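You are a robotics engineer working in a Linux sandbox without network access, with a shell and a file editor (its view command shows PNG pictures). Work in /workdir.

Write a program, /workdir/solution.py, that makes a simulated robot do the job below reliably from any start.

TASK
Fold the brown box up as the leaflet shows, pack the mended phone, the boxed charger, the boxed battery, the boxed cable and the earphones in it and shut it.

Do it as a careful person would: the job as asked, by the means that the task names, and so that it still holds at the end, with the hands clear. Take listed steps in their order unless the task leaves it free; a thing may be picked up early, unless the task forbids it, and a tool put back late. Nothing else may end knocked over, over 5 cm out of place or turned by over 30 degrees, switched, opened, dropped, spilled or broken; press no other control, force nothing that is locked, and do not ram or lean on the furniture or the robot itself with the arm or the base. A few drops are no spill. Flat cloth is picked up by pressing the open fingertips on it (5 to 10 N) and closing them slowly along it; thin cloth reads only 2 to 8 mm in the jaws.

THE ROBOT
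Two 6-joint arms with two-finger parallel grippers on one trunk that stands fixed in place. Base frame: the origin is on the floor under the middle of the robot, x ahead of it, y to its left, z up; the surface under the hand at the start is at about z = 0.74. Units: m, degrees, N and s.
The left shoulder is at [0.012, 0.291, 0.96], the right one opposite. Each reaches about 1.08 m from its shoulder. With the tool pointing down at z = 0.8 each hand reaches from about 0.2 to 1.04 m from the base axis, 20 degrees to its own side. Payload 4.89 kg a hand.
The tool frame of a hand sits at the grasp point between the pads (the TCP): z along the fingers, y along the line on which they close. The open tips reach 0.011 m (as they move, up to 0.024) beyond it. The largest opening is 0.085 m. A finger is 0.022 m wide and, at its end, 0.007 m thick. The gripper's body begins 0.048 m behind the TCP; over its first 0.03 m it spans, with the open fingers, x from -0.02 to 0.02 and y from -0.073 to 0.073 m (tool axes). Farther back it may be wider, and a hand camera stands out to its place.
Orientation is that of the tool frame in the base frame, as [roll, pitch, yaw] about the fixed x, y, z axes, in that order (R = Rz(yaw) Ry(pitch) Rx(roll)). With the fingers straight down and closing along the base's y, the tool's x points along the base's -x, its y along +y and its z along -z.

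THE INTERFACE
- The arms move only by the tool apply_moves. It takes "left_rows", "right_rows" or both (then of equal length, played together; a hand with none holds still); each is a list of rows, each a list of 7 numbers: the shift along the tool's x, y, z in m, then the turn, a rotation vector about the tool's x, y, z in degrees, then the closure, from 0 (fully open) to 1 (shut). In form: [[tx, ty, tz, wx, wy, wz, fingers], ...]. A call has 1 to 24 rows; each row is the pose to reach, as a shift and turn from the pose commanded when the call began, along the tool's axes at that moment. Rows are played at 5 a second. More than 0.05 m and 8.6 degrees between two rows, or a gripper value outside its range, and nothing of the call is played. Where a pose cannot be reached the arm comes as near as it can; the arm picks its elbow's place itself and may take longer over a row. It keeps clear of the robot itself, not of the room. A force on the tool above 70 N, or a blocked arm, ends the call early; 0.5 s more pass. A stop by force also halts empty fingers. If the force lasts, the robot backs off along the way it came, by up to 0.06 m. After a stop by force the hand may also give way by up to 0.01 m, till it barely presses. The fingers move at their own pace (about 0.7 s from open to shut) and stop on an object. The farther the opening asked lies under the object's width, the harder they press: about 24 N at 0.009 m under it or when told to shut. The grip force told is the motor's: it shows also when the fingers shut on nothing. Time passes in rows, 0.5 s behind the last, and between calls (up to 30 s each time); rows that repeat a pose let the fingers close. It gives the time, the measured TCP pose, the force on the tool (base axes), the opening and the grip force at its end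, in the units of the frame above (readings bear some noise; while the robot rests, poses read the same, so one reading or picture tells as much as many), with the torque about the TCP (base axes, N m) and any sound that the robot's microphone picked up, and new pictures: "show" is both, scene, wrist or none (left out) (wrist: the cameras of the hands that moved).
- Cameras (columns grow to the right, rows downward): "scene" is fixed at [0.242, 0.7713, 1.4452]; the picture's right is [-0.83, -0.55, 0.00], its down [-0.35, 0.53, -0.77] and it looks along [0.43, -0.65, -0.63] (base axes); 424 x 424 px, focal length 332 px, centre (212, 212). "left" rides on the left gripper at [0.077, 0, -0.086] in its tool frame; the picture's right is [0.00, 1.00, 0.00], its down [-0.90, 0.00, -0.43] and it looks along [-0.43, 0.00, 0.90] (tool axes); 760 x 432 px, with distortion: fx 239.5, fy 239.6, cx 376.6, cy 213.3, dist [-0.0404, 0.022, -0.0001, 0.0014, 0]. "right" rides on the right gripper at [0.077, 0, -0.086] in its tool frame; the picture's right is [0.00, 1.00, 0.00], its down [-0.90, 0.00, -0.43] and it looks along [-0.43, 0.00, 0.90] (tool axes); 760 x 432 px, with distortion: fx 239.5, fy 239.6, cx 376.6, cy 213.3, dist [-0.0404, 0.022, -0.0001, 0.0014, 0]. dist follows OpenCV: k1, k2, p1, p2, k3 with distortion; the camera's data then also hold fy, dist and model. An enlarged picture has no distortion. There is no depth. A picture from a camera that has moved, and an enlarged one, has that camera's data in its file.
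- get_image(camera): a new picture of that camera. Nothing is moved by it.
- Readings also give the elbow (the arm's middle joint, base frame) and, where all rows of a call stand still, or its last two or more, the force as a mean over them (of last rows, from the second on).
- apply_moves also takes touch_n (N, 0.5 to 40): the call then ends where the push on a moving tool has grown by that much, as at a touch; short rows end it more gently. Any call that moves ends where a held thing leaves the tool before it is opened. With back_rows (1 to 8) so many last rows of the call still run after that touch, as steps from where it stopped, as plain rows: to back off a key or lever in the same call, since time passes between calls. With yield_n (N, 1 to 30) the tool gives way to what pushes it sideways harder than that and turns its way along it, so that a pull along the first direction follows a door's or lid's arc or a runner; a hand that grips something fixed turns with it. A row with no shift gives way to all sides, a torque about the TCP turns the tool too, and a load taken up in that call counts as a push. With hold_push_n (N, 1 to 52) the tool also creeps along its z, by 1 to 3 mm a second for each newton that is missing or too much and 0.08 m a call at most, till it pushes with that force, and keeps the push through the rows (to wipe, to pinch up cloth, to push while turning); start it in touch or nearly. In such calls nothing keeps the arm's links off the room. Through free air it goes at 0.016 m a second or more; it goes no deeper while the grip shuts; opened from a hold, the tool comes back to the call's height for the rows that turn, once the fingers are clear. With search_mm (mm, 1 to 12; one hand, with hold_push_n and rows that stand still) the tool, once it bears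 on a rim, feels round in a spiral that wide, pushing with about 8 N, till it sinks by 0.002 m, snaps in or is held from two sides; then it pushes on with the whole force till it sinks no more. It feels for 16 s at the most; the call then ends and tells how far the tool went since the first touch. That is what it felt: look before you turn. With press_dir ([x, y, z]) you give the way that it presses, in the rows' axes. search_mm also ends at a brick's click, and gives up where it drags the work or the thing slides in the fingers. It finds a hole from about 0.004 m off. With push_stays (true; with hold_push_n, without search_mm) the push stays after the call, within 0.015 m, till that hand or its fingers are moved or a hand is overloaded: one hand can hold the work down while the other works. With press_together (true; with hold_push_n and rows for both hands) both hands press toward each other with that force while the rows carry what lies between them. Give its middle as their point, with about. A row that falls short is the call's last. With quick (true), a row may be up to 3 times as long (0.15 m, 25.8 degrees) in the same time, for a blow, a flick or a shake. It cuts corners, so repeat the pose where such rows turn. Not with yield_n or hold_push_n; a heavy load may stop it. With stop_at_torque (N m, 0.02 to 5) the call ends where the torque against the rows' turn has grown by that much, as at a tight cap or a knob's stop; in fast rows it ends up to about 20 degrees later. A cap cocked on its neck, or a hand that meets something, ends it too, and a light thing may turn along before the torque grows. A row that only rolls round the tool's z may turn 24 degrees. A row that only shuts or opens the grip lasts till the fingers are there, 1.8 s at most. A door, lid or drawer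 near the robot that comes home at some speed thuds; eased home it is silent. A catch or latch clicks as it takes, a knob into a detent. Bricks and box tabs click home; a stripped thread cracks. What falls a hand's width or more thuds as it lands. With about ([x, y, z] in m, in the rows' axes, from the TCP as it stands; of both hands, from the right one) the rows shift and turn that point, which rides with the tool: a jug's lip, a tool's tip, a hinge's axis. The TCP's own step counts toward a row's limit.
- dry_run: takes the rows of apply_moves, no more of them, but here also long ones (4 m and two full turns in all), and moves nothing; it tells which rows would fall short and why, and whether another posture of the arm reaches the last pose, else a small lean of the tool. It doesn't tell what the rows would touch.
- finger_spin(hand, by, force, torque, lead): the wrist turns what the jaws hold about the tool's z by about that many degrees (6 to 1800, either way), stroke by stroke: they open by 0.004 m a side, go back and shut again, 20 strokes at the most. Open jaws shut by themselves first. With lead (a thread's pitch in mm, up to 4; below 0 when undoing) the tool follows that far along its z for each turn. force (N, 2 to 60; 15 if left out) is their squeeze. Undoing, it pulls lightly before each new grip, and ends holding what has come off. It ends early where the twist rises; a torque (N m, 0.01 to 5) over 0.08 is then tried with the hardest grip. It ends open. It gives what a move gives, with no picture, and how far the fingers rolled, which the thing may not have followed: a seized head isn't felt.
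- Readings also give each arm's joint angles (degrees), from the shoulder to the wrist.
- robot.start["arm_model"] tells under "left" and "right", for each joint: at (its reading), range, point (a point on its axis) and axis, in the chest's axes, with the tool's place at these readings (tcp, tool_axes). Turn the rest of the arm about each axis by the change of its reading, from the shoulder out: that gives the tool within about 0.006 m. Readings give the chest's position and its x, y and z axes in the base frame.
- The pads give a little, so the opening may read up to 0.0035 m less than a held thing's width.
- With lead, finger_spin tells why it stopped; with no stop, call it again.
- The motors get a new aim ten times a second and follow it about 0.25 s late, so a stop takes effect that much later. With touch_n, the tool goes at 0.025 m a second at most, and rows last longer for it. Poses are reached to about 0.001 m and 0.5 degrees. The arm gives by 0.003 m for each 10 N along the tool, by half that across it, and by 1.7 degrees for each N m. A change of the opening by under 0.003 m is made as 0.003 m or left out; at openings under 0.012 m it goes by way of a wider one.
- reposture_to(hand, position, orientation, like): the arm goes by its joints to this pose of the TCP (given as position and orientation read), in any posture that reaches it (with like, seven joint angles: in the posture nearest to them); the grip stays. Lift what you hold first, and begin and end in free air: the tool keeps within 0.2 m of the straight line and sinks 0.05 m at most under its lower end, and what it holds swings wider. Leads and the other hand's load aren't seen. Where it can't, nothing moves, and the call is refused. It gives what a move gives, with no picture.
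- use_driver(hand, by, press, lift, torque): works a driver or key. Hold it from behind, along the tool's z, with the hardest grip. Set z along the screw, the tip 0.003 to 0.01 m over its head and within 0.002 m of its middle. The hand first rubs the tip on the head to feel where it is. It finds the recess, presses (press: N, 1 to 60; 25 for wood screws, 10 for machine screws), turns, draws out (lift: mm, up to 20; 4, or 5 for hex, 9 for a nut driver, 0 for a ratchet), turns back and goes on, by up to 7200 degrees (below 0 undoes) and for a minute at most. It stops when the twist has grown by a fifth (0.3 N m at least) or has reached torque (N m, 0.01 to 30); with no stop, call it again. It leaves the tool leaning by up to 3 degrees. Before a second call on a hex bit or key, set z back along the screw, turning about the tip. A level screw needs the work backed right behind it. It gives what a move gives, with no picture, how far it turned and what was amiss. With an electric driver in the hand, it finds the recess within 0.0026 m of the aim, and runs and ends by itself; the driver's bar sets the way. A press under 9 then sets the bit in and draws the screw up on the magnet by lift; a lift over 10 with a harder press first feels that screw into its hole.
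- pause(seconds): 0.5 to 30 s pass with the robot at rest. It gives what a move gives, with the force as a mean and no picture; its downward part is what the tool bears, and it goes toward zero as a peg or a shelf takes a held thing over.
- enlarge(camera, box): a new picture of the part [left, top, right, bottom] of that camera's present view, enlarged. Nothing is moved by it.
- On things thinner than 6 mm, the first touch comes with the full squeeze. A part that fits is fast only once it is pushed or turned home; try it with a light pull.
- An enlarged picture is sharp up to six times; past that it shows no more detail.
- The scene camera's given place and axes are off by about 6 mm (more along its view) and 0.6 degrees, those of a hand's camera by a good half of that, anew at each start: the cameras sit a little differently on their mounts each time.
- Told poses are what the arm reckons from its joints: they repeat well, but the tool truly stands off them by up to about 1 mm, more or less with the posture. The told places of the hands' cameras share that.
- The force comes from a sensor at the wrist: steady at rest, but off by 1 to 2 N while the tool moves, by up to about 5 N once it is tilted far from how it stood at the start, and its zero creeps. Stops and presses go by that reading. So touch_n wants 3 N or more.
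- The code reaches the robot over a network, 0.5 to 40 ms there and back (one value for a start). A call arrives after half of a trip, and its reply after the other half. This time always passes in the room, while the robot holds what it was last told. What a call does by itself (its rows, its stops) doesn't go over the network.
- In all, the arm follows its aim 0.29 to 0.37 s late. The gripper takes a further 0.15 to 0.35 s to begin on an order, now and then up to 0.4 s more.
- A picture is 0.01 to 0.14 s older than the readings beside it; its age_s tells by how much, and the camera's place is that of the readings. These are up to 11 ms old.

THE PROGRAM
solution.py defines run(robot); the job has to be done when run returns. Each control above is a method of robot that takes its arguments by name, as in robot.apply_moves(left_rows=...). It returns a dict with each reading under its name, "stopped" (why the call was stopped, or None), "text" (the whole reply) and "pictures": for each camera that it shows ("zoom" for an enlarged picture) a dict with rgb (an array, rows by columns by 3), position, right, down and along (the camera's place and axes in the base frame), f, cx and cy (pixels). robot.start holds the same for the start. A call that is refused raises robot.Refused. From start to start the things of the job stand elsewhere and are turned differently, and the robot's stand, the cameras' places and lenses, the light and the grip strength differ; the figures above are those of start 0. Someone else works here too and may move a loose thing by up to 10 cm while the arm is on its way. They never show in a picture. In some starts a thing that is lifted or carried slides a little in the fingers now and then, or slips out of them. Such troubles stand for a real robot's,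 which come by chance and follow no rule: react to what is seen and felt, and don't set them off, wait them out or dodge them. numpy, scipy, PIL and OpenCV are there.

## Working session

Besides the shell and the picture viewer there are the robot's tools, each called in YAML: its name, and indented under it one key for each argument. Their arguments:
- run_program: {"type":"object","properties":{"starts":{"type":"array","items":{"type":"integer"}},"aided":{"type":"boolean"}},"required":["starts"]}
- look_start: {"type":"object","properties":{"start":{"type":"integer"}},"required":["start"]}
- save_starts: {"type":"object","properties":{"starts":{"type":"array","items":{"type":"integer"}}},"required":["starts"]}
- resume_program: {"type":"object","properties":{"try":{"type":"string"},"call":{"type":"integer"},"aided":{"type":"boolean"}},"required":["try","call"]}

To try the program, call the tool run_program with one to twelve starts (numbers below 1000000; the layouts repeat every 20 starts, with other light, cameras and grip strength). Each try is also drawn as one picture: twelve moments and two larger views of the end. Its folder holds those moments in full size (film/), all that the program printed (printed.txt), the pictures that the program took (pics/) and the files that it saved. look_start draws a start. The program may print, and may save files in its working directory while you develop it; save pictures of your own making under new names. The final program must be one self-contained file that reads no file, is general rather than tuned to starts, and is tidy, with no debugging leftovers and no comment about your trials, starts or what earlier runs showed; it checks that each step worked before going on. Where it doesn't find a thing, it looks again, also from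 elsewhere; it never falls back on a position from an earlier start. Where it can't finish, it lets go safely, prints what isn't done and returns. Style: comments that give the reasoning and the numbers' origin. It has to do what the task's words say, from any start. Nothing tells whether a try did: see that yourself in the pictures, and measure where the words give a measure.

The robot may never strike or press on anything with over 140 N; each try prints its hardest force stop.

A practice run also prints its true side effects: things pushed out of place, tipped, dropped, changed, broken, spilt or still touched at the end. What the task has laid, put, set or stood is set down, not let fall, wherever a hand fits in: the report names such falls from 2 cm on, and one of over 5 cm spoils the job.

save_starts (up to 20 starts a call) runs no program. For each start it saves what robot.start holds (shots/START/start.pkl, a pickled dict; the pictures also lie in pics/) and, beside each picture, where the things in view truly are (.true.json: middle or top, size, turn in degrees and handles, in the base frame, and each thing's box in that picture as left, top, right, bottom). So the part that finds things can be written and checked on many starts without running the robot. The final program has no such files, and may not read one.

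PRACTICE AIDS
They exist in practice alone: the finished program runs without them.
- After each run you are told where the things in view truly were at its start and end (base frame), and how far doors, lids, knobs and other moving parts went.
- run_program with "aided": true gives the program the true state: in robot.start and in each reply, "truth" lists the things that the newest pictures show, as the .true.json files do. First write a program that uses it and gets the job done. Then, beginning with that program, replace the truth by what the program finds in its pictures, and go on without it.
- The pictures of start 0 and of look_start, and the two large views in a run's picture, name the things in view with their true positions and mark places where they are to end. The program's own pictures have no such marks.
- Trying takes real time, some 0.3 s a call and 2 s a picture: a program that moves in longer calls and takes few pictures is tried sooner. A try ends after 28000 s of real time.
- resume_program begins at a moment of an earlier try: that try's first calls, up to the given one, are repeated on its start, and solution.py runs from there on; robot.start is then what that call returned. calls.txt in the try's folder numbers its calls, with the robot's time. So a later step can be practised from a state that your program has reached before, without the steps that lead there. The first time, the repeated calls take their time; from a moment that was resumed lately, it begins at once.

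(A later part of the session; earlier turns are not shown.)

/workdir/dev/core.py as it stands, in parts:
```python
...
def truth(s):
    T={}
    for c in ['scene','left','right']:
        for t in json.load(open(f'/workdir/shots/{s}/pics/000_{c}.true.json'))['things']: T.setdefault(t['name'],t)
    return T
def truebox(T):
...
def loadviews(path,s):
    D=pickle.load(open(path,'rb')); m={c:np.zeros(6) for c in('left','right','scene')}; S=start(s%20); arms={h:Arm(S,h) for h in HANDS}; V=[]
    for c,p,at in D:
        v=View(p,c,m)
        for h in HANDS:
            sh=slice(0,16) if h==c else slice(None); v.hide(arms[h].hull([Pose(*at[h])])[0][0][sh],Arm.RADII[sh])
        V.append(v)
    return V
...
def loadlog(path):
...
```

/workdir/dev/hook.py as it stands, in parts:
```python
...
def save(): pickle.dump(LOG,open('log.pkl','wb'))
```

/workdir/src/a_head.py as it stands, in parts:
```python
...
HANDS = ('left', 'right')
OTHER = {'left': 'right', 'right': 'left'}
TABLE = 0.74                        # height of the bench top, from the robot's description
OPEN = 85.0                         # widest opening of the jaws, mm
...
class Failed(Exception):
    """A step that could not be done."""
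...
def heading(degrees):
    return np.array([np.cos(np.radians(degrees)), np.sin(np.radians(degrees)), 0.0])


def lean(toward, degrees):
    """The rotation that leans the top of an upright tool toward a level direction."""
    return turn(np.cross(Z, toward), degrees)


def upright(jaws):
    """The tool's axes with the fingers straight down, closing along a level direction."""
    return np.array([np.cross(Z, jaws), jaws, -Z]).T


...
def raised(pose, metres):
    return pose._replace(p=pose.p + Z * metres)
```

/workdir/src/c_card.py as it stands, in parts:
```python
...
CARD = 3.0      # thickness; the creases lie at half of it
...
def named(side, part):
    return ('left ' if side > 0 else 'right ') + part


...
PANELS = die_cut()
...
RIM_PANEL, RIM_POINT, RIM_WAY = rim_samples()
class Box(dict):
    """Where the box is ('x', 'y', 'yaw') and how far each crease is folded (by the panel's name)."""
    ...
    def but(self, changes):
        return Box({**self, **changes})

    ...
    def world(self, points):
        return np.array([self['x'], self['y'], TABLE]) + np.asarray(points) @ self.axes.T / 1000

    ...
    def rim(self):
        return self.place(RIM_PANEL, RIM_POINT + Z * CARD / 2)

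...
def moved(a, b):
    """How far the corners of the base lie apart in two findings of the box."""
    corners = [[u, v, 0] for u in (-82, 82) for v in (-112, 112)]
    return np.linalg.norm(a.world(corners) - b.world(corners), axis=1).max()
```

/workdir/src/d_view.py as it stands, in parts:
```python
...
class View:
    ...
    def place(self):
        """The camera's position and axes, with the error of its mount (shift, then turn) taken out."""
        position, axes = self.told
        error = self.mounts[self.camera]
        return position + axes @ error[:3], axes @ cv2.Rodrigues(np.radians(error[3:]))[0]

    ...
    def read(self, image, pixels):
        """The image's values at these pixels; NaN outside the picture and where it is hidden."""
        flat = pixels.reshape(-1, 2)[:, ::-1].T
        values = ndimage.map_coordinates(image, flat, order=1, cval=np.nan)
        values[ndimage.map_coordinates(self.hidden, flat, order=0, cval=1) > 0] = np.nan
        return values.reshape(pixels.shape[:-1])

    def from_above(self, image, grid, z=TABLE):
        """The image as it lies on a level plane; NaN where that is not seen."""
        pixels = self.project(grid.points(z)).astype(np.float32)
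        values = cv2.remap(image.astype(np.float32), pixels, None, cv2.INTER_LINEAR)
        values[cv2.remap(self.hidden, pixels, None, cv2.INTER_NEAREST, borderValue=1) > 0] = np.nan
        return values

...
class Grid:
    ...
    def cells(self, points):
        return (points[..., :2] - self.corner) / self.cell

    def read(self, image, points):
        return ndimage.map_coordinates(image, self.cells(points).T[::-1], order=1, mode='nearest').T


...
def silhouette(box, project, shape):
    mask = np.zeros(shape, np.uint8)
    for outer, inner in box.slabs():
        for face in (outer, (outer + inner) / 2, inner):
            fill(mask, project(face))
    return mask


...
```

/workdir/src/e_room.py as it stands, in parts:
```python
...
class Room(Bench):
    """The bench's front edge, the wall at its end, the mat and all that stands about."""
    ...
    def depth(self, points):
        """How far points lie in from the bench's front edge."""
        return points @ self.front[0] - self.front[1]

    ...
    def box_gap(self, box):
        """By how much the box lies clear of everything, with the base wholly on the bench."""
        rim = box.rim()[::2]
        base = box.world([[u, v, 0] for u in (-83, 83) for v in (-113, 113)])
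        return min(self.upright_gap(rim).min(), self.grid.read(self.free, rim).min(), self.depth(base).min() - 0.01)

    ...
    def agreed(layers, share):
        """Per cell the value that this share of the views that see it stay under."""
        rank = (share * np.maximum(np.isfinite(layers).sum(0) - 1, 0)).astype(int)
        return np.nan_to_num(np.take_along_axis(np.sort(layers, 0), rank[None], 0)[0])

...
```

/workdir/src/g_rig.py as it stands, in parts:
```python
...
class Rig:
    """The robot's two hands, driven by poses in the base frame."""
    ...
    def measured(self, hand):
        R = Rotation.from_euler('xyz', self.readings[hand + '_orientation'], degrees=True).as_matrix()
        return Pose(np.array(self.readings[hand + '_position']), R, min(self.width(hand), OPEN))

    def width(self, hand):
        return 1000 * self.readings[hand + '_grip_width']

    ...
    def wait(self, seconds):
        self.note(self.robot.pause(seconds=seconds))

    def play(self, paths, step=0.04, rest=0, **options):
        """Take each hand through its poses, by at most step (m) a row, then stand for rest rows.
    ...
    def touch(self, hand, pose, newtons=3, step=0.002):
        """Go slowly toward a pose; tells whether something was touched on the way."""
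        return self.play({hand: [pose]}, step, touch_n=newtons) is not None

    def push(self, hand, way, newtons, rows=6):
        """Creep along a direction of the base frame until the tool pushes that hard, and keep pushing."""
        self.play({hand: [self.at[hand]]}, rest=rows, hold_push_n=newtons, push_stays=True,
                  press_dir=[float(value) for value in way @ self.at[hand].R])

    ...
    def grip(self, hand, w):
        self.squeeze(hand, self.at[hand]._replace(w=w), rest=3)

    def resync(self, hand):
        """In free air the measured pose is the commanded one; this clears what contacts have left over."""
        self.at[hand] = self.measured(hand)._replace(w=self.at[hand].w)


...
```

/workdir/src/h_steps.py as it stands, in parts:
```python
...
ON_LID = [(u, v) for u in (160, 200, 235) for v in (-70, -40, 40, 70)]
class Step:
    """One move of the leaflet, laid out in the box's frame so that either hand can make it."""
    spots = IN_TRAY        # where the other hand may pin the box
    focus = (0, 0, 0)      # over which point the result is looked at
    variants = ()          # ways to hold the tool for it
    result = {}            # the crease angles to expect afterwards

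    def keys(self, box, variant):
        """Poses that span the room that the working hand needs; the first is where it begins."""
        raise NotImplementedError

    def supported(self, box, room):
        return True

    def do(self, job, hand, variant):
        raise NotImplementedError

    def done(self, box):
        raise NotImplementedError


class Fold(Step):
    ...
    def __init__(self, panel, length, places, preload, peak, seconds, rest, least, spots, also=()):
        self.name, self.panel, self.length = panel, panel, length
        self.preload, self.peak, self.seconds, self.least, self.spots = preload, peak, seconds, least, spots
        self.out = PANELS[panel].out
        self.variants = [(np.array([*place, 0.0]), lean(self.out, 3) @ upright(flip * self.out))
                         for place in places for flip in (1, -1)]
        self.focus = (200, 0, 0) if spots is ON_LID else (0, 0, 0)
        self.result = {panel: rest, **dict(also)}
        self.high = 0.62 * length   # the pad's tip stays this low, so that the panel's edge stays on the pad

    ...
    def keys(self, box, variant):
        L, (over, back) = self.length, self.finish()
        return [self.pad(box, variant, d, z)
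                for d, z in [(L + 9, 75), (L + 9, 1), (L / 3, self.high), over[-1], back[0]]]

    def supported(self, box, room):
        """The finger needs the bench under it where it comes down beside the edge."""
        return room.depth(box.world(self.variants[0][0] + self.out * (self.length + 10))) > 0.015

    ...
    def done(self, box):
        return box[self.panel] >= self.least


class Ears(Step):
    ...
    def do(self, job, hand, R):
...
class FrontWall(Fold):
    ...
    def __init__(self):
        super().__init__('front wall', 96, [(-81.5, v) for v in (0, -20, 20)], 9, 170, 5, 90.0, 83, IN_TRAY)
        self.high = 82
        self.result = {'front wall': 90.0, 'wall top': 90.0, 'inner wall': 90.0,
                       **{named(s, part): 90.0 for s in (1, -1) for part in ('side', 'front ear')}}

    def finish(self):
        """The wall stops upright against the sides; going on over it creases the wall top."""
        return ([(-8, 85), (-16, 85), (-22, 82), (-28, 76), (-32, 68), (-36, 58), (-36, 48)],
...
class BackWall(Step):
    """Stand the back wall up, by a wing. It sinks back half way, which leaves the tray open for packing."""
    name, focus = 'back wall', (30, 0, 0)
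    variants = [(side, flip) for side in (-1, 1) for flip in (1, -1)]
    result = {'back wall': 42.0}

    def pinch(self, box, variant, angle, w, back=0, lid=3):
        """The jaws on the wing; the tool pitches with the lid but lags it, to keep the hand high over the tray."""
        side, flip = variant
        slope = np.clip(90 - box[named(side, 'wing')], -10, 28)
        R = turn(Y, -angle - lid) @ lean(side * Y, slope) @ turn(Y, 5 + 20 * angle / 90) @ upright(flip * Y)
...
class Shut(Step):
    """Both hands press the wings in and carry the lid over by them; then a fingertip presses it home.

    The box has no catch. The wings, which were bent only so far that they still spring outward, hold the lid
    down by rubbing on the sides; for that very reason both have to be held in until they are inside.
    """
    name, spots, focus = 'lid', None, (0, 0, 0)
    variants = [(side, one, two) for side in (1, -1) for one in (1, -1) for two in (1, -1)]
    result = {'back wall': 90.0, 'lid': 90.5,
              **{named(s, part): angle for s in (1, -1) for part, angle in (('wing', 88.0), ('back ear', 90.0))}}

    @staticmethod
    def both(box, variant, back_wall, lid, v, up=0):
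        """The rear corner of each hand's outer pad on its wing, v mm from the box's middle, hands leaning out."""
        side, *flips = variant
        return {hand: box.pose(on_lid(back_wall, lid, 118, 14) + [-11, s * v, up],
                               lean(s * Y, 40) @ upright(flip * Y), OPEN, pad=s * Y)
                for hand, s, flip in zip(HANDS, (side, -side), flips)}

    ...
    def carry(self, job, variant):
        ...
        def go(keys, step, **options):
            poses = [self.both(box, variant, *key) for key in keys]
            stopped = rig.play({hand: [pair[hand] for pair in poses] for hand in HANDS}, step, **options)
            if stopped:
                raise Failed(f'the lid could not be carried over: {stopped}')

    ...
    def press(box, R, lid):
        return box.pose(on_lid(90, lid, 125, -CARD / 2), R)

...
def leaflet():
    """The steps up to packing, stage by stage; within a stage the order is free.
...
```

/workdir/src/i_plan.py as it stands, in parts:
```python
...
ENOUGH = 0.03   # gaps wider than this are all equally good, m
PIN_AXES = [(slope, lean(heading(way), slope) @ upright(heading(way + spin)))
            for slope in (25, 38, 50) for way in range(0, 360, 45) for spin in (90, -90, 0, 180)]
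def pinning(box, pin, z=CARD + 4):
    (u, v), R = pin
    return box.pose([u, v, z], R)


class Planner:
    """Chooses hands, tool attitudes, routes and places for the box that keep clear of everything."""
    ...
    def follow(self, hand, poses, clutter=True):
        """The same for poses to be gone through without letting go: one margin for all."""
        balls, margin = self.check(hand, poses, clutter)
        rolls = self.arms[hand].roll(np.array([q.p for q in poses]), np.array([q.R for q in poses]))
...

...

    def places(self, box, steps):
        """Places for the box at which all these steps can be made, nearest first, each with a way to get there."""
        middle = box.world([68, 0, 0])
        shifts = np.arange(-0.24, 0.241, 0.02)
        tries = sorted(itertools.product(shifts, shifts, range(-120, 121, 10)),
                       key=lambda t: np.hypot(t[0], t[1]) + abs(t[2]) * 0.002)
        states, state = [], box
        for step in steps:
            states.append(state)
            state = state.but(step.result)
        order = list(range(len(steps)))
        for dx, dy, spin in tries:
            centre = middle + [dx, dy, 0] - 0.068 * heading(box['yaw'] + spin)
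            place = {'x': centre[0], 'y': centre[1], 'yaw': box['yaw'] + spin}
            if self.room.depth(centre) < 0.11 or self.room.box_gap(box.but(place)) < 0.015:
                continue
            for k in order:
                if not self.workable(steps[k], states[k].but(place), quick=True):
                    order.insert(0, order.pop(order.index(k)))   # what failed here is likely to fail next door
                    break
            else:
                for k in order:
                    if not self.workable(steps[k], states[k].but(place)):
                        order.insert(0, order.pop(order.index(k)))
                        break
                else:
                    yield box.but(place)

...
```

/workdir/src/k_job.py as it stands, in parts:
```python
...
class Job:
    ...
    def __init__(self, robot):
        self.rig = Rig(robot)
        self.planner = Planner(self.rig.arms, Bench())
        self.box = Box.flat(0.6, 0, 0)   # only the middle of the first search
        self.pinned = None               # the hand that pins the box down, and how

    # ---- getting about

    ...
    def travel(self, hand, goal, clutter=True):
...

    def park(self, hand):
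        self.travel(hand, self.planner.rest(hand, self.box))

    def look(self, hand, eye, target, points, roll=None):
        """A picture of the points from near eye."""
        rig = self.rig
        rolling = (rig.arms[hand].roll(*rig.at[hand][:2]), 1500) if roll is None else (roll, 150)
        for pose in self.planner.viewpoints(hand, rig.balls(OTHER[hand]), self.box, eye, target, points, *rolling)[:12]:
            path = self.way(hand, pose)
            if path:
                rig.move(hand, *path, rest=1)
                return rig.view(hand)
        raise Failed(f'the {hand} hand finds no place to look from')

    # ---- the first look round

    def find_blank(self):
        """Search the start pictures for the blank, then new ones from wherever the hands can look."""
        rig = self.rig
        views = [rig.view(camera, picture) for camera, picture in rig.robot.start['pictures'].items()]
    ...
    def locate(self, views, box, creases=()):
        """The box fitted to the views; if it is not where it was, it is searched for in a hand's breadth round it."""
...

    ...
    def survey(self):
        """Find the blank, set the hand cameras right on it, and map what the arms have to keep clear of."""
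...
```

View /workdir/pics/t.png

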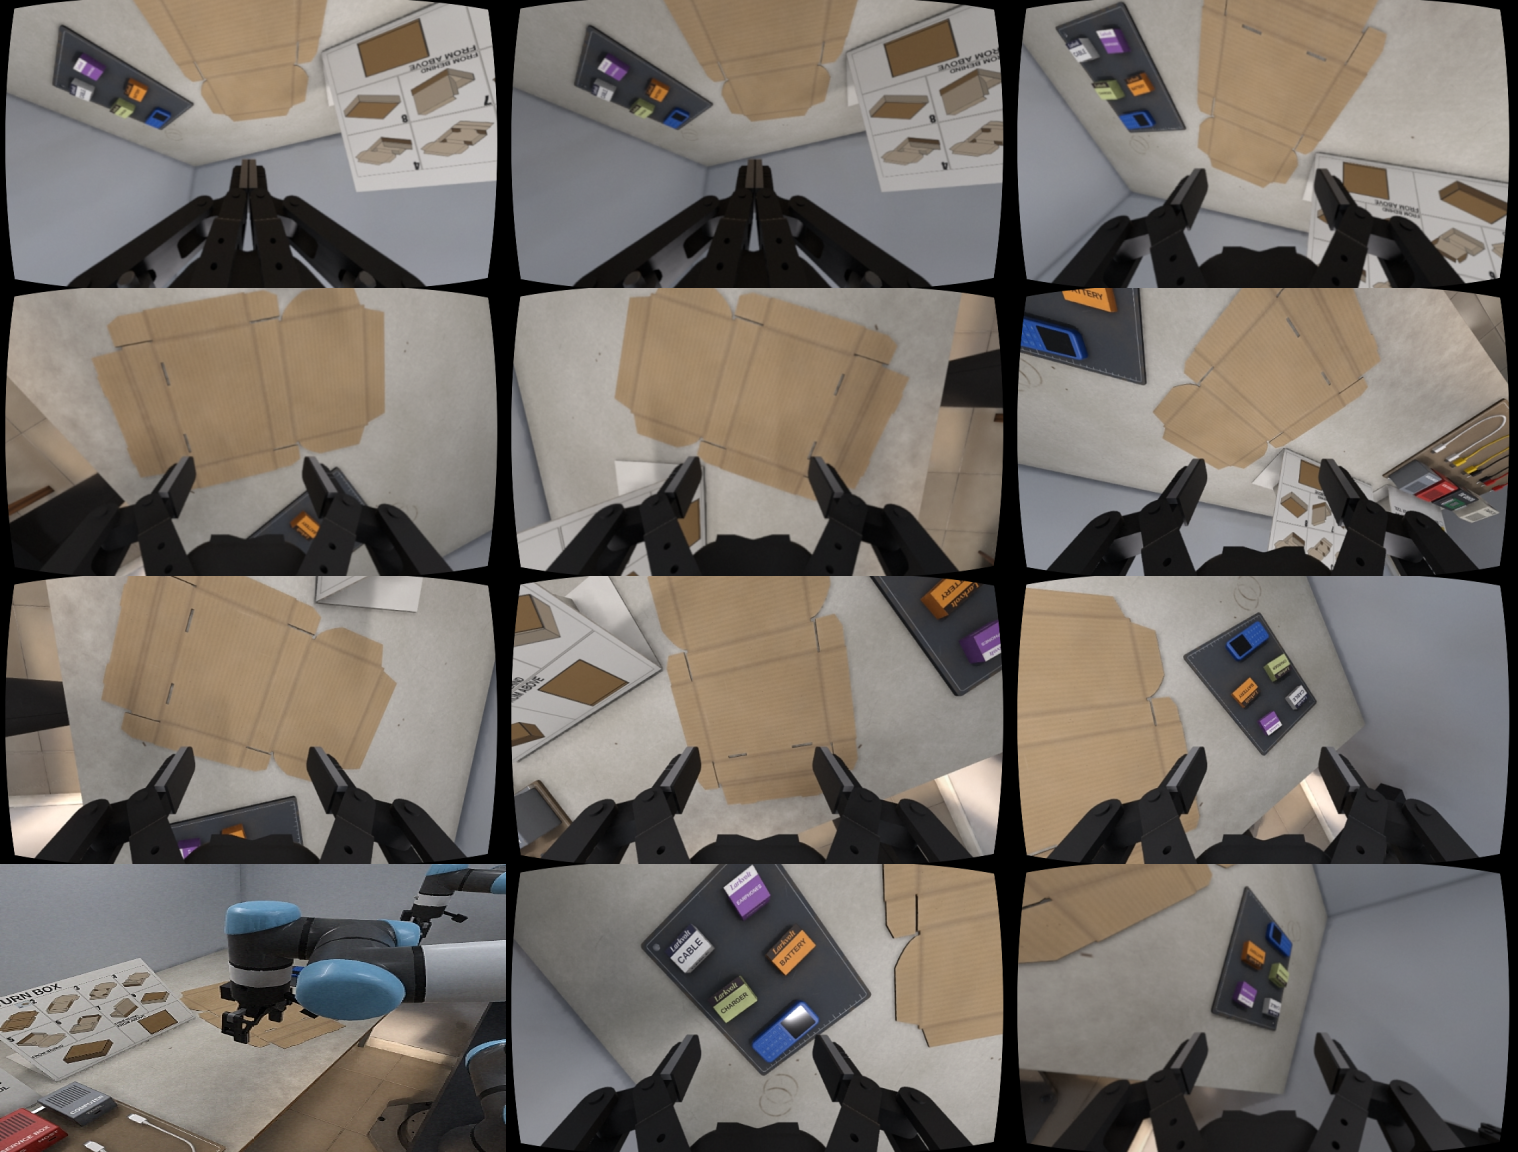

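```bash
cd /workdir; cat >> src/d_view.py <<'E'
def read_creases(view, box, creases, starts):
    """The crease angles whose silhouette covers most card and least else, tried one by one from each start.

    Where the picture does not tell, the angles of the first start stand: they are the ones to expect.
    """
    card = view.card()

    def score(guess):
        covered = cv2.sumElems(card * silhouette(guess, view.project, card.shape))[0]
        return covered - 3 * sum(abs(guess[name] - starts[0][name]) for name in creases)

    found = []
    for start in starts:
        guess = box.but(start)
        for name in creases:
            angles = [guess[name], *range(-60 if 'ear' in name else 0, 115, 6)]
            guess = max((guess.but({name: angle}) for angle in angles), key=score)
        found.append(guess)
    return max(found, key=score)


E
python3 - <<'E'
p='/workdir/src/k_job.py'; s=open(p).read()
s=s.replace('''    def park(self, hand):
        self.travel(hand, self.planner.rest(hand, self.box))
''','''    def park(self, hand):
        if self.pinned and self.pinned[0] == hand:
            self.rise(hand)
        rest = self.planner.rest(hand, self.box)
        if np.linalg.norm(rest.p - self.rig.at[hand].p) > 0.08:
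            self.travel(hand, rest)

    def rise(self, hand):
        """Let go of whatever card the hand has and go straight up until the fingertips are over the walls."""
        rig = self.rig
        if self.pinned and self.pinned[0] == hand:
            self.pinned = None
        elif 0.5 < rig.width(hand) < 20 and rig.at[hand].w < rig.width(hand):
            rig.grip(hand, 32)
        low = TABLE + 0.105 - rig.at[hand].p[2]
        if low > 0:
            rig.play({hand: [raised(rig.at[hand], low)]}, 0.015, rest=1)
        rig.resync(hand)
''')
s+='''    # ---- folding

    def inspect(self, hand, step, acted=False):
        """Look where the box lies and, after a try at the step, how far the step's creases have come."""
        creases = [name for name in step.result if acted]
        states = [step.result, *step.mishaps, {name: self.box[name] for name in step.result}]
        wanted = np.isin(RIM_PANEL, [list(PANELS).index(name) for name in step.result])
        points = np.vstack([self.box.rim()[::4], self.box.rim()[wanted], self.box.but(step.result).rim()[wanted]])
        target = self.box.world(step.focus)
        for viewer, aside in ((hand, 0), (hand, 0.08 * Z), (hand, 0.15 * heading(self.box['yaw'] + 180) + 0.1 * Z)):
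            view = self.look(viewer, self.box.world(step.eye) + aside, target, points)
            box = self.box
            for _ in range(2 if acted else 1):
                if acted:
                    box = read_creases(view, box, creases, states)
                box, share = self.locate([view], box, creases)
            if share > 0.6:
                self.box = box
                return
        raise Failed('the box is not to be seen')

    def pin(self, hand, pin):
        """Press a fingertip on the box. 30 N holds it against the edge preloads, which are up to 16 N."""
        rig = self.rig
        self.travel(hand, pinning(self.box, pin, 75))
        rig.touch(hand, pinning(self.box, pin, 14), 5, 0.005) or rig.touch(hand, pinning(self.box, pin, -3))
        if rig.measured(hand).p[2] > pinning(self.box, pin, 14).p[2]:
            raise Failed('the finger that was to hold the box came down on something else')
        rig.push(hand, -Z, 30, 12)
        self.pinned = hand, pin

    def attempt(self, step, plan):
        """One try at a step: pin the box, have the working hand look for itself, and go."""
        hand, other = plan.hand, OTHER[plan.hand]
        if not (self.pinned and self.pinned[0] == other and self.pinned[1] is plan.pin):
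            self.park(hand)
            if self.pinned:
                self.rise(other)
            self.pin(other, plan.pin)
            self.seen_by = None
        if self.seen_by != hand:
            before = self.box
            self.inspect(hand, step)
            if moved(before, self.box) > 0.008:
                raise Failed('the box has been moved')
        self.travel(hand, step.keys(self.box, plan.variant)[0])
        step.do(self, hand, plan.variant)

    def make(self, stage, later):
        """Make the steps of a stage, the one with most room first, each until a picture shows it done."""
        todo, tries = list(stage), 0
        while todo:
            plans = [(self.planner.plan(step, self.box, self.pinned), step) for step in todo]
            plan, step = max(plans, key=lambda entry: entry[0].score if entry[0] else -1)
            tries += 1
            if tries > 5:
                raise Failed(f'the {step.name} would not fold')
            if plan is None or (plan.score < 0.004 and tries == 1):
                self.relocate(todo, later)
                continue
            try:
                self.attempt(step, plan)
            except Failed as trouble:
                print(f'{step.name}: {trouble}')
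                for hand in HANDS:
                    self.rise(hand)
                self.park(OTHER[plan.hand])
            self.inspect(plan.hand, step, acted=True)
            self.seen_by = plan.hand
            if step.done(self.box):
                todo.remove(step)
                tries = 0

    def relocate(self, steps, later):
        """Slide the box to where there is room for these steps, and if possible for the later ones too."""
        rig = self.rig
        for hand in HANDS:
            self.park(hand)
        found = self.planner.relocation(self.box, steps + later) or self.planner.relocation(self.box, steps)
        if found is None:
            return
        hand, poses, by_side = found[1:]
        self.travel(hand, raised(poses[0], 0.06)._replace(w=40.0 if by_side else OPEN))
        if by_side:
            if rig.touch(hand, poses[0]._replace(w=40.0), 5, 0.005):
                self.rise(hand)
            else:
                rig.grip(hand, 0)
                rig.play({hand: poses[1:]}, 0.008, rest=2)
                self.box = found[0]
                rig.grip(hand, 40)
        else:
            rig.touch(hand, raised(poses[0], -0.008), 4, 0.004)
            start = rig.at[hand]
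            rig.play({hand: [start]}, rest=5, hold_push_n=12)
            start = rig.at[hand]
            rig.play({hand: [pose._replace(p=pose.p + Z * (start.p - pose.p)[2]) for pose in poses[1:]]},
                     0.005, rest=3, hold_push_n=12)
            self.box = found[0]
        self.rise(hand)
        self.inspect(hand, steps[0])
        self.seen_by = hand

    def fold(self):
        stages, shut = leaflet(), Shut()
        for index, stage in enumerate(stages):
            later = [step for steps in stages[index + 1:] for step in steps] + [shut]
            # Once the sides stand, the box has handles and can be turned to where all the rest can be done.
            if index == 1 and not self.planner.all_workable(self.box, stage + later):
                self.relocate(stage, later)
            self.make(stage, later)
        for hand in HANDS:
            self.park(hand)

    # ---- shutting

    def shut(self):
        rig, step = self.rig, Shut()
        for _ in range(5):
            if self.box['lid'] < 55:
                plan = self.planner.plan(step, self.box)
                if plan is None:
                    self.relocate([step], [])
                    continue
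                try:
                    for hand, pose in step.keys(self.box, plan.variant)[0].items():
                        self.travel(hand, pose)
                    step.carry(self, plan.variant)
                except Failed as trouble:
                    print(f'lid: {trouble}')
                for hand in HANDS:
                    self.park(hand)
            else:
                hand, R = self.planner.pressing(step, self.box)
                first = self.box['lid'] - 14
                self.travel(hand, step.press(self.box, R, first))
                rig.play({hand: [step.press(self.box, R, lid) for lid in np.linspace(first, 91.5, 12)[1:]]},
                         rest=2, touch_n=15)
                rig.wait(7)
                self.rise(hand)
            hand = self.planner.pressing(step, self.box)[0]
            self.inspect(hand, step, acted=True)
            self.park(hand)
            if step.done(self.box):
                return
        raise Failed('the lid does not stay shut')


'''
s=s.replace('''        self.pinned = None               # the hand that pins the box down, and how
''','''        self.pinned = None               # the hand that pins the box down, and how
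        self.seen_by = None              # the hand whose camera has seen the box since it was pinned
''')
open(p,'w').write(s)

p='/workdir/src/h_steps.py'; s=open(p).read()
s=s.replace('''    focus = (0, 0, 0)      # over which point the result is looked at
''','''    eye, focus = (0, 0, 270), (0, 0, 0)   # from where and at which point the result is looked at
''')
s=s.replace('''    result = {}            # the crease angles to expect afterwards
''','''    result = {}            # the crease angles to expect afterwards
    mishaps = ()           # and those of a step left half done
''')
s=s.replace('''        self.focus = (200, 0, 0) if spots is ON_LID else (0, 0, 0)
''','''        if spots is ON_LID:
            self.eye, self.focus = (170, 0, 270), (200, 0, 0)
''')
s=s.replace('''                       **{named(s, part): 90.0 for s in (1, -1) for part in ('side', 'front ear')}}
''','''                       **{named(s, part): 90.0 for s in (1, -1) for part in ('side', 'front ear')}}
        self.mishaps = [{**self.result, 'front wall': 52.0, 'wall top': top, 'inner wall': inner}
                        for top, inner in ((41.0, 0.0), (55.0, 60.0))]
''')
s=s.replace("name, focus = 'back wall', (30, 0, 0)","name, eye, focus = 'back wall', (0, 0, 320), (60, 0, 30)")
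s=s.replace("name, spots, focus = 'lid', None, (0, 0, 0)","name, spots, eye, focus = 'lid', None, (0, 170, 270), (0, 0, 40)")
s=s.replace('''              **{named(s, part): angle for s in (1, -1) for part, angle in (('wing', 88.0), ('back ear', 90.0))}}
''','''              **{named(s, 'wing'): 88.0 for s in (1, -1)}}
    mishaps = [{**result, 'lid': 68.0}]
''')
open(p,'w').write(s)

p='/workdir/src/i_plan.py'; s=open(p).read()
a=s.index('    def places')
s=s[:a]+'''    def pressing(self, step, box):
        """The hand and the tool's axes, in the box's frame, for pressing the lid home."""
        options = [(hand, R, min(self.follow(hand, [step.press(box, R, lid) for lid in (45, 90)])[1], ENOUGH)
                    - slope / 3000) for hand in HANDS for slope, R in [(0, upright(X)), (0, upright(Y))] + PIN_AXES[:32]
                   if R[0, 2] >= -0.01]
        return max(options, key=lambda option: option[2])[:2]

    def workable(self, step, box, quick=False):
        """Whether a step can be made with 8 mm to spare; the quick test leaves the pinning hand out."""
        if quick and step.spots is not None:
            return step.supported(box, self.room) and any(
                self.follow(hand, step.keys(box, variant))[1] > 0.01 for hand in HANDS for variant in step.variants)
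        plan = self.plan(step, box, first=True)
        return plan is not None and plan.score > 0.008

    def all_workable(self, box, steps, order=None):
        """The same for steps made one after the other. What fails moves to the front of order, for the next test."""
        states = list(itertools.accumulate((step.result for step in steps), Box.but, initial=box))
        order = order or list(range(len(steps)))
        for quick in (True, False):
            for k in order:
                if not self.workable(steps[k], states[k], quick):
                    order.insert(0, order.pop(order.index(k)))
                    return False
        return True

    def relocation(self, box, steps):
        """The nearest place at which all these steps can be made, and how to get the box there; or None.

        By an upright side the box can be turned as well. A flat blank follows dragging fingertips, but not round.
        """
        by_side = max(box['left side'], box['right side']) > 75
        middle = box.world([68, 0, 0])
        shifts = np.arange(-0.24, 0.241, 0.02)
        tries = sorted(itertools.product(shifts, shifts, range(-120, 121, 10) if by_side else [0]),
                       key=lambda t: np.hypot(t[0], t[1]) + abs(t[2]) * 0.002)
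        order = list(range(len(steps)))
        for dx, dy, spin in tries[1:]:
            x, y, _ = centre = middle + [dx, dy, 0] - 0.068 * heading(box['yaw'] + spin)
            goal = box.but({'x': x, 'y': y, 'yaw': box['yaw'] + spin})
            if self.room.depth(centre) > 0.11 and self.room.box_gap(goal) > 0.015 \\
                    and self.all_workable(goal, steps, order):
                found = self.slide(box, goal, by_side)
                if found:
                    return goal, *found, by_side
        return None

    def slide(self, box, goal, by_side):
        """A hand and its poses to slide the box to the goal, or None."""
        floor = min(0.008, self.room.box_gap(box) - 0.004)

        def between(a, b):
            start, end = a.world([68, 0, 0]), b.world([68, 0, 0])
            count = 2 + int(np.linalg.norm(end - start) / 0.015 + abs(b['yaw'] - a['yaw']) / 4)
            for k in np.linspace(0, 1, count)[1:]:
                yaw = a['yaw'] + k * (b['yaw'] - a['yaw'])
                x, y, _ = start + k * (end - start) - 0.068 * heading(yaw)
                yield a.but({'x': x, 'y': y, 'yaw': yaw})

        if by_side:
            holds = [(slope, ([0, side * 111.5, 22], lean(X, slope) @ upright(flip * Y), 0.0))
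                     for side in (1, -1) for flip in (1, -1) for slope in (0, 25, -25) if box[named(side, 'side')] > 75]
        else:
            holds = [(0, ([68, 0, CARD], upright(jaws), OPEN)) for jaws in (X, -X, Y, -Y)]
        half = box.but({key: (box[key] + goal[key]) / 2 for key in ('x', 'y', 'yaw')})
        detours = [half.but({'x': half['x'] + far * h[0], 'y': half['y'] + far * h[1]})
                   for far in (0.05, 0.1) for h in map(heading, range(0, 360, 45))]
        for stops in [[box, goal]] + [[box, via, goal] for via in detours]:
            way = [box] + [place for a, b in zip(stops, stops[1:]) for place in between(a, b)]
            if min(map(self.room.box_gap, way)) < floor:
                continue
            best = None
            for hand, (slope, hold) in itertools.product(HANDS, holds):
                poses = [place.pose(*hold) for place in way]
                margin = self.follow(hand, [raised(poses[0], 0.06), *poses, raised(poses[-1], 0.06)])[1]
                score = min(margin, ENOUGH) - abs(slope) / 3000
                if margin > 0.003 and (best is None or score > best[0]):
                    best = (score, hand, poses)
            if best:
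                return best[1:]
        return None


'''
open(p,'w').write(s)
E
cat >> dev/core.py <<'E'
TRUEROOM={0:(.39,-.59),2:(.43,-.62),3:(.336,-.59),4:(.336,-.71),5:(.44,-.60),6:(.29,-.68),8:(.34,-.68),9:(.336,-.70),10:(.385,-.655),11:(.44,-.64),12:(.43,-.62),13:(.435,-.56),14:(.335,-.65),15:(.385,-.62),16:(.488,-.56),17:(.39,-.62),18:(.488,-.59),19:(.34,-.55)}
def roomof(path):
    L,arms=loadlog(path); n=[i for i,e in enumerate(L) if e['by'][-1]=='survey' and e['camera']=='scene'][-1]
    V=[e['view'] for e in L[:n+1]]; pair=[e['view'] for e in L if 'look_beyond' in e['by']]; V.remove(pair[1])
    return Room(V,[pair],L[n]['box']),L[n]['box'],arms
def rough(s):
    S=start(s)
    class Rb: start=S
    rig=Rig(Rb); b=truebox(truth(s)); import os
    V=loadviews(f'runs/044_start{s}/survey.pkl',s) if os.path.exists(f'runs/044_start{s}') else [rig.view(c,S['pictures'][c]) for c in ('left','right','scene')]
    R=Room(V,[],b)
    if s in TRUEROOM: R.front=(X,TRUEROOM[s][0]); R.wall=(Y,TRUEROOM[s][1])
    return R,b,rig.arms
E
cat > dev/t9.py <<'E'
exec(open('/workdir/dev/core.py').read())
for a in sys.argv[1:]:
    R,box,arms=roomof(a) if '/' in a else rough(int(a)); P=Planner(arms,R); t=time.time(); out=[]; pinned=None
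    stages=leaflet(); shut=Shut()
    for i,stage in enumerate(stages+[[shut]]):
        later=[s for ss in stages[i+1:] for s in ss]+([shut] if i<5 else [])
        def reloc(steps):
            global box,pinned
            t0=time.time(); f=P.relocation(box,steps+later) or P.relocation(box,steps)
            if f: out.append(f"MOVE[{f[1][0]} {np.round((f[0].world([68,0,0])-box.world([68,0,0]))[:2]*100).astype(int).tolist()} {f[0]['yaw']-box['yaw']:.0f} {time.time()-t0:.0f}s]"); box=f[0]; pinned=None
            else: out.append(f'NOMOVE {time.time()-t0:.0f}s')
        if i==1 and not P.all_workable(box,stage+later): reloc(stage)
        todo=list(stage); tries=0
        while todo:
            plan,step=max([(P.plan(s,box,pinned),s) for s in todo],key=lambda e:e[0].score if e[0] else -1); tries+=1
            if tries>2: out.append('FAIL '+step.name); todo=[]; break
            if plan is None or (plan.score<0.004 and tries==1): reloc(todo); continue
            keep=pinned and plan.pin is pinned[1]
            out.append(f"{''.join(w[0] for w in step.name.split())}:{(plan.hand or 'b')[0]}{plan.score*1000:.0f}"+('' if plan.pin is None else '=' if keep else f"/{np.degrees(np.arccos(-plan.pin[1][2,2])):.0f}"))
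            pinned=(OTHER[plan.hand],plan.pin) if plan.hand else None
            box=box.but(step.result); todo.remove(step); tries=0
    print(a,' '.join(out),f'{time.time()-t:.0f}s',flush=True)
E
timeout 550 python3 dev/t9.py runs/046_start0 12 2 3 4 5 6 9 10 11 13
```

```text
runs/046_start0 ls:l30/25 rs:r27/25 MOVE[l [-2, 0] 0 31s] le:l29/25 re:r29/25 fw:r28/25 rw:r18/25 f:r15= MOVE[l [-6, 0] 10 1s] lw:l28/25 bw:r28/25 l:b19 35s
12 ls:l30/25 rs:r26/25 MOVE[l [2, 2] 20 1s] le:l30/25 re:r30/25 fw:r36= lw:l30/25 f:l33= rw:r27/25 bw:l28/25 l:b20 3s
2 ls:l30/25 rs:r27/25 MOVE[l [-4, -4] -10 2s] le:l30/25 re:r30/25 fw:r36= lw:l21/25 rw:r19/25 f:r16= bw:l18/25 l:b30 4s
3 ls:l30/25 rs:r27/25 MOVE[l [6, 0] 0 1s] le:l30/25 re:r30/25 fw:r36= lw:l30/25 f:l34= rw:r29/25 bw:r30/25 l:b30 4s
4 ls:l30/25 rs:r27/25 le:l30/25 re:r21/25 fw:r36= lw:l29/25 rw:r29/25 f:r36= bw:r30/25 l:b30 3s
5 ls:l30/25 rs:r27/25 MOVE[l [2, 20] -50 50s] le:l30/25 re:r29/25 fw:r28/25 lw:l30/25 rw:r28/25 f:l13/25 bw:r30/25 l:b11 52s
6 ls:l30/25 rs:r27/25 MOVE[l [2, 0] 0 1s] le:l30/25 re:r30/25 fw:r36= lw:l30/25 f:r29/25 rw:r36= bw:l28/25 l:b30 3s
9 ls:l30/25 rs:l26/25 le:l30/25 re:r30/25 fw:r36= lw:l30/25 rw:r29/25 f:r34= bw:l28/25 l:b30 3s
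10 rs:l30/25 ls:r28/25 MOVE[l [0, 0] -50 6s] le:l30/25 re:r30/25 fw:r36= rw:l30/25 f:l32= lw:l30/25 bw:l28/25 l:b13 8s
11 ls:l30/25 rs:r27/25 MOVE[l [-2, 0] 0 1s] le:l30/25 re:r30/25 fw:r36= f:r24/25 rw:r31= lw:l19/25 bw:r10/25 l:b28 3s
13 rs:l30/25 ls:l28/25 MOVE[l [0, 0] -10 1s] le:l30/25 re:r30/25 fw:r36= lw:l30/25 rw:r29/25 f:l10/25 bw:l28/25 l:b27 3s
```

```bash
cd /workdir; cat >> dev/core.py <<'E'
def drawroom(R,V,boxes=(),scale=2):
    g=R.grid; im=np.dstack([R.agreed(np.array([v.from_above(v.rgb[...,k],g) for v in V]),0.5) for k in range(3)]).astype('u1')
    for n,d in (R.front,R.wall): im[abs(R.spots@n-d)<0.002]=(255,0,0)
    im[abs(R.free)<0.005]=(0,255,0)
    for p in R.tall.data[:-1]:
        c=np.round(g.cells(p)).astype(int)
        if (c>=0).all() and (c<g.size).all(): im[c[1],c[0]]=(255,0,255) if p[2]>TABLE+0.3 else (0,0,255)
    for b in boxes:
        for c in np.round(g.cells(b.rim())).astype(int): im[c[1],c[0]]=(255,255,0)
    return cv2.resize(np.ascontiguousarray(im.transpose(1,0,2)[::-1,::-1][90:370,40:430]),None,fx=scale,fy=scale,interpolation=cv2.INTER_NEAREST)
E
cat > dev/t10.py <<'E'
exec(open('/workdir/dev/core.py').read())
for a in sys.argv[1:]:
    R,box,arms=roomof(a) if '/' in a else rough(int(a)); P=Planner(arms,R); out=[]
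    if '/' in a: Image.fromarray(drawroom(R,[e['view'] for e in loadlog(a)[0]],[box],3)).save('pics/t.png')
    print(a,'boxgap',round(R.box_gap(box),3),end=' ')
    for step in [s for ss in leaflet() for s in ss]+[Shut()]:
        p=P.plan(step,box); print(f"{''.join(w[0] for w in step.name.split())}:"+(f'{p.score*1000:.0f}' if p else 'unsup' if not step.supported(box,R) else '-'),end=' '); box=box.but(step.result)
    print()
E
python3 dev/t10.py runs/046_start0 12 2 3 5 6 10 11 13
```

```text
runs/046_start0 boxgap 0.022 rs:29 ls:28 le:15 re:29 fw:28 rw:17 lw:- f:- bw:10 l:- 
12 boxgap 0.042 rs:29 ls:28 le:30 re:30 fw:unsup rw:29 lw:30 f:-7 bw:30 l:30 
2 boxgap 0.074 rs:29 ls:28 le:30 re:30 fw:28 rw:27 lw:22 f:- bw:30 l:30 
3 boxgap 0.021 rs:29 ls:28 le:30 re:30 fw:unsup rw:30 lw:30 f:30 bw:30 l:30 
5 boxgap 0.028 rs:29 ls:28 le:30 re:30 fw:unsup rw:28 lw:30 f:26 bw:28 l:20 
6 boxgap 0.032 rs:29 ls:28 le:30 re:11 fw:unsup rw:25 lw:30 f:29 bw:28 l:26 
10 boxgap 0.063 rs:30 ls:28 le:30 re:30 fw:25 rw:30 lw:30 f:30 bw:28 l:- 
11 boxgap 0.051 rs:29 ls:28 le:30 re:30 fw:28 rw:29 lw:1 f:5 bw:19 l:9 
13 boxgap 0.036 rs:30 ls:28 le:30 re:30 fw:28 rw:26 lw:30 f:26 bw:28 l:- 
```

View /workdir/pics/t.png

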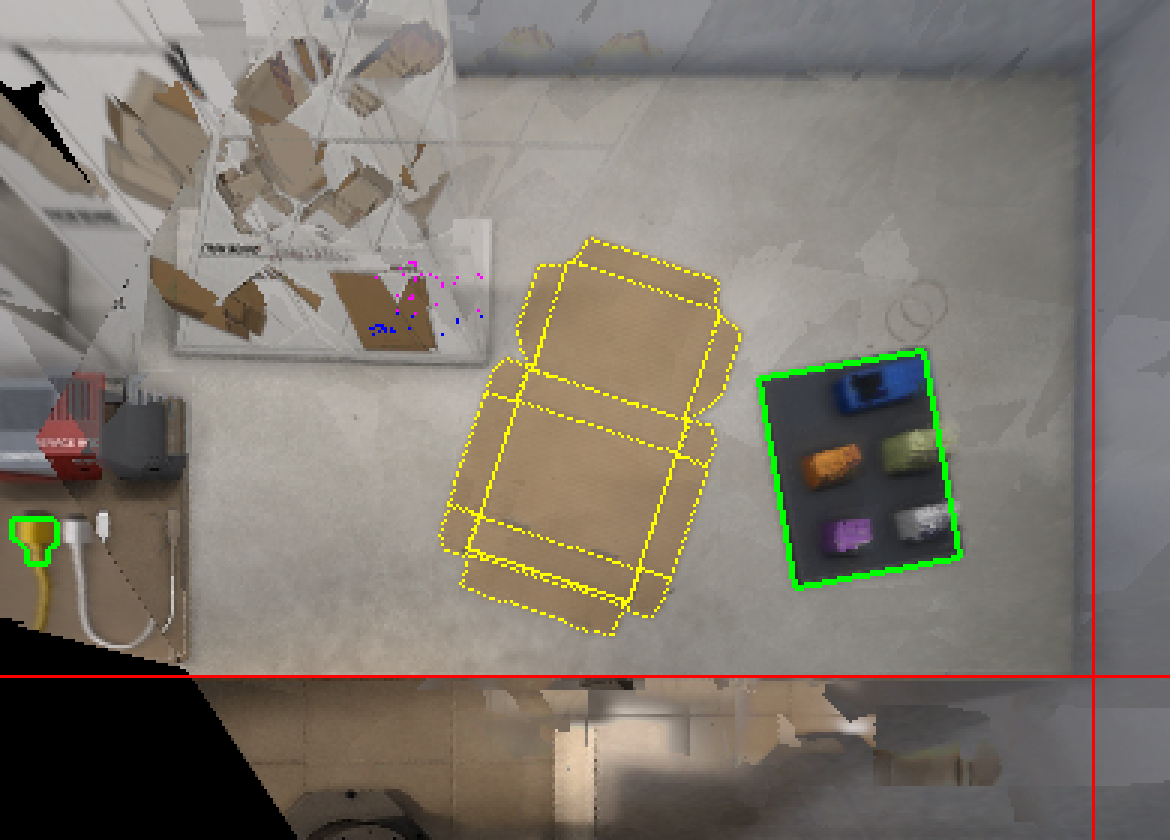

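```bash
cd /workdir; cat > dev/t11.py <<'E'
exec(open('/workdir/dev/core.py').read())
ims=[]
for a in ('runs/046_start0',1,7,3,4,10,15):
    if a=='runs/046_start0': R,box,arms=roomof(a); V=[e['view'] for e in loadlog(a)[0]][:13]
    else: V=loadviews(f'runs/044_start{a}/survey.pkl',a); box=truebox(truth(a)); R=Room(V,[],box)
    g=R.grid; light=np.array([v.from_above(np.log(v.light),g) for v in V]); br=np.array([v.from_above(v.brown,g) for v in V])
    d=R.depth(R.spots); bench=(d>0.015)&(d<0.72); w=R.spots@R.wall[0]-R.wall[1]; core=bench&(w>0.03)&(np.linalg.norm(R.spots-box.world([68,0,0]),axis=-1)<0.6)
    lv=np.array([np.nanmedian(l[core]) for l in light]); bl=np.array([np.nanpercentile(l[core],30) for l in br])
    A=R.agreed(light-lv[:,None,None],0.5); B=R.agreed(br-bl[:,None,None],0.5)
    print(a,round(R.wall[1],3),[int(100*np.median(A[bench&(abs(w-k)<0.003)])) for k in np.arange(0.06,-0.05,-0.008)])
    f=lambda x:np.ascontiguousarray(np.clip(x,0,255).astype('u1').transpose(1,0)[::-1,::-1][90:370,20:430])
    ims.append(np.vstack([f(128+A*128),f(64+B*256)]))
ims.append(ims[0]*0)
Image.fromarray(np.vstack([np.hstack(ims[:4]),np.hstack(ims[4:])])).save('pics/t.png')
E
python3 dev/t11.py 2>&1 | grep -v Warn
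```

```text
runs/046_start0 -0.612 [-8, -9, -13, -17, -23, -33, -29, -24, -18, -15, -12, -9, -8, -7]
1 -0.848 [-10, -10, -11, -12, -13, -18, -21, -18, -19, -21, -19, -17, -15, -12]
7 -0.74 [-12, -12, -14, -14, -14, -17, -23, -13, -1, 0, 1, 2, 1, 3]
3 -0.612 [-12, -11, -14, -18, -23, -36, -32, -18, -12, -11, -10, -11, -11, -12]
4 -0.712 [-9, -9, -10, -13, -17, -22, -26, -15, -5, -1, 0, 0, 1, 1]
10 -0.636 [-13, -13, -15, -18, -21, -27, -28, -20, -12, -9, -7, -6, -6, -6]
15 -0.632 [-16, -16, -17, -17, -18, -19, -21, -25, -29, -42, -38, -20, -11, -10]
```

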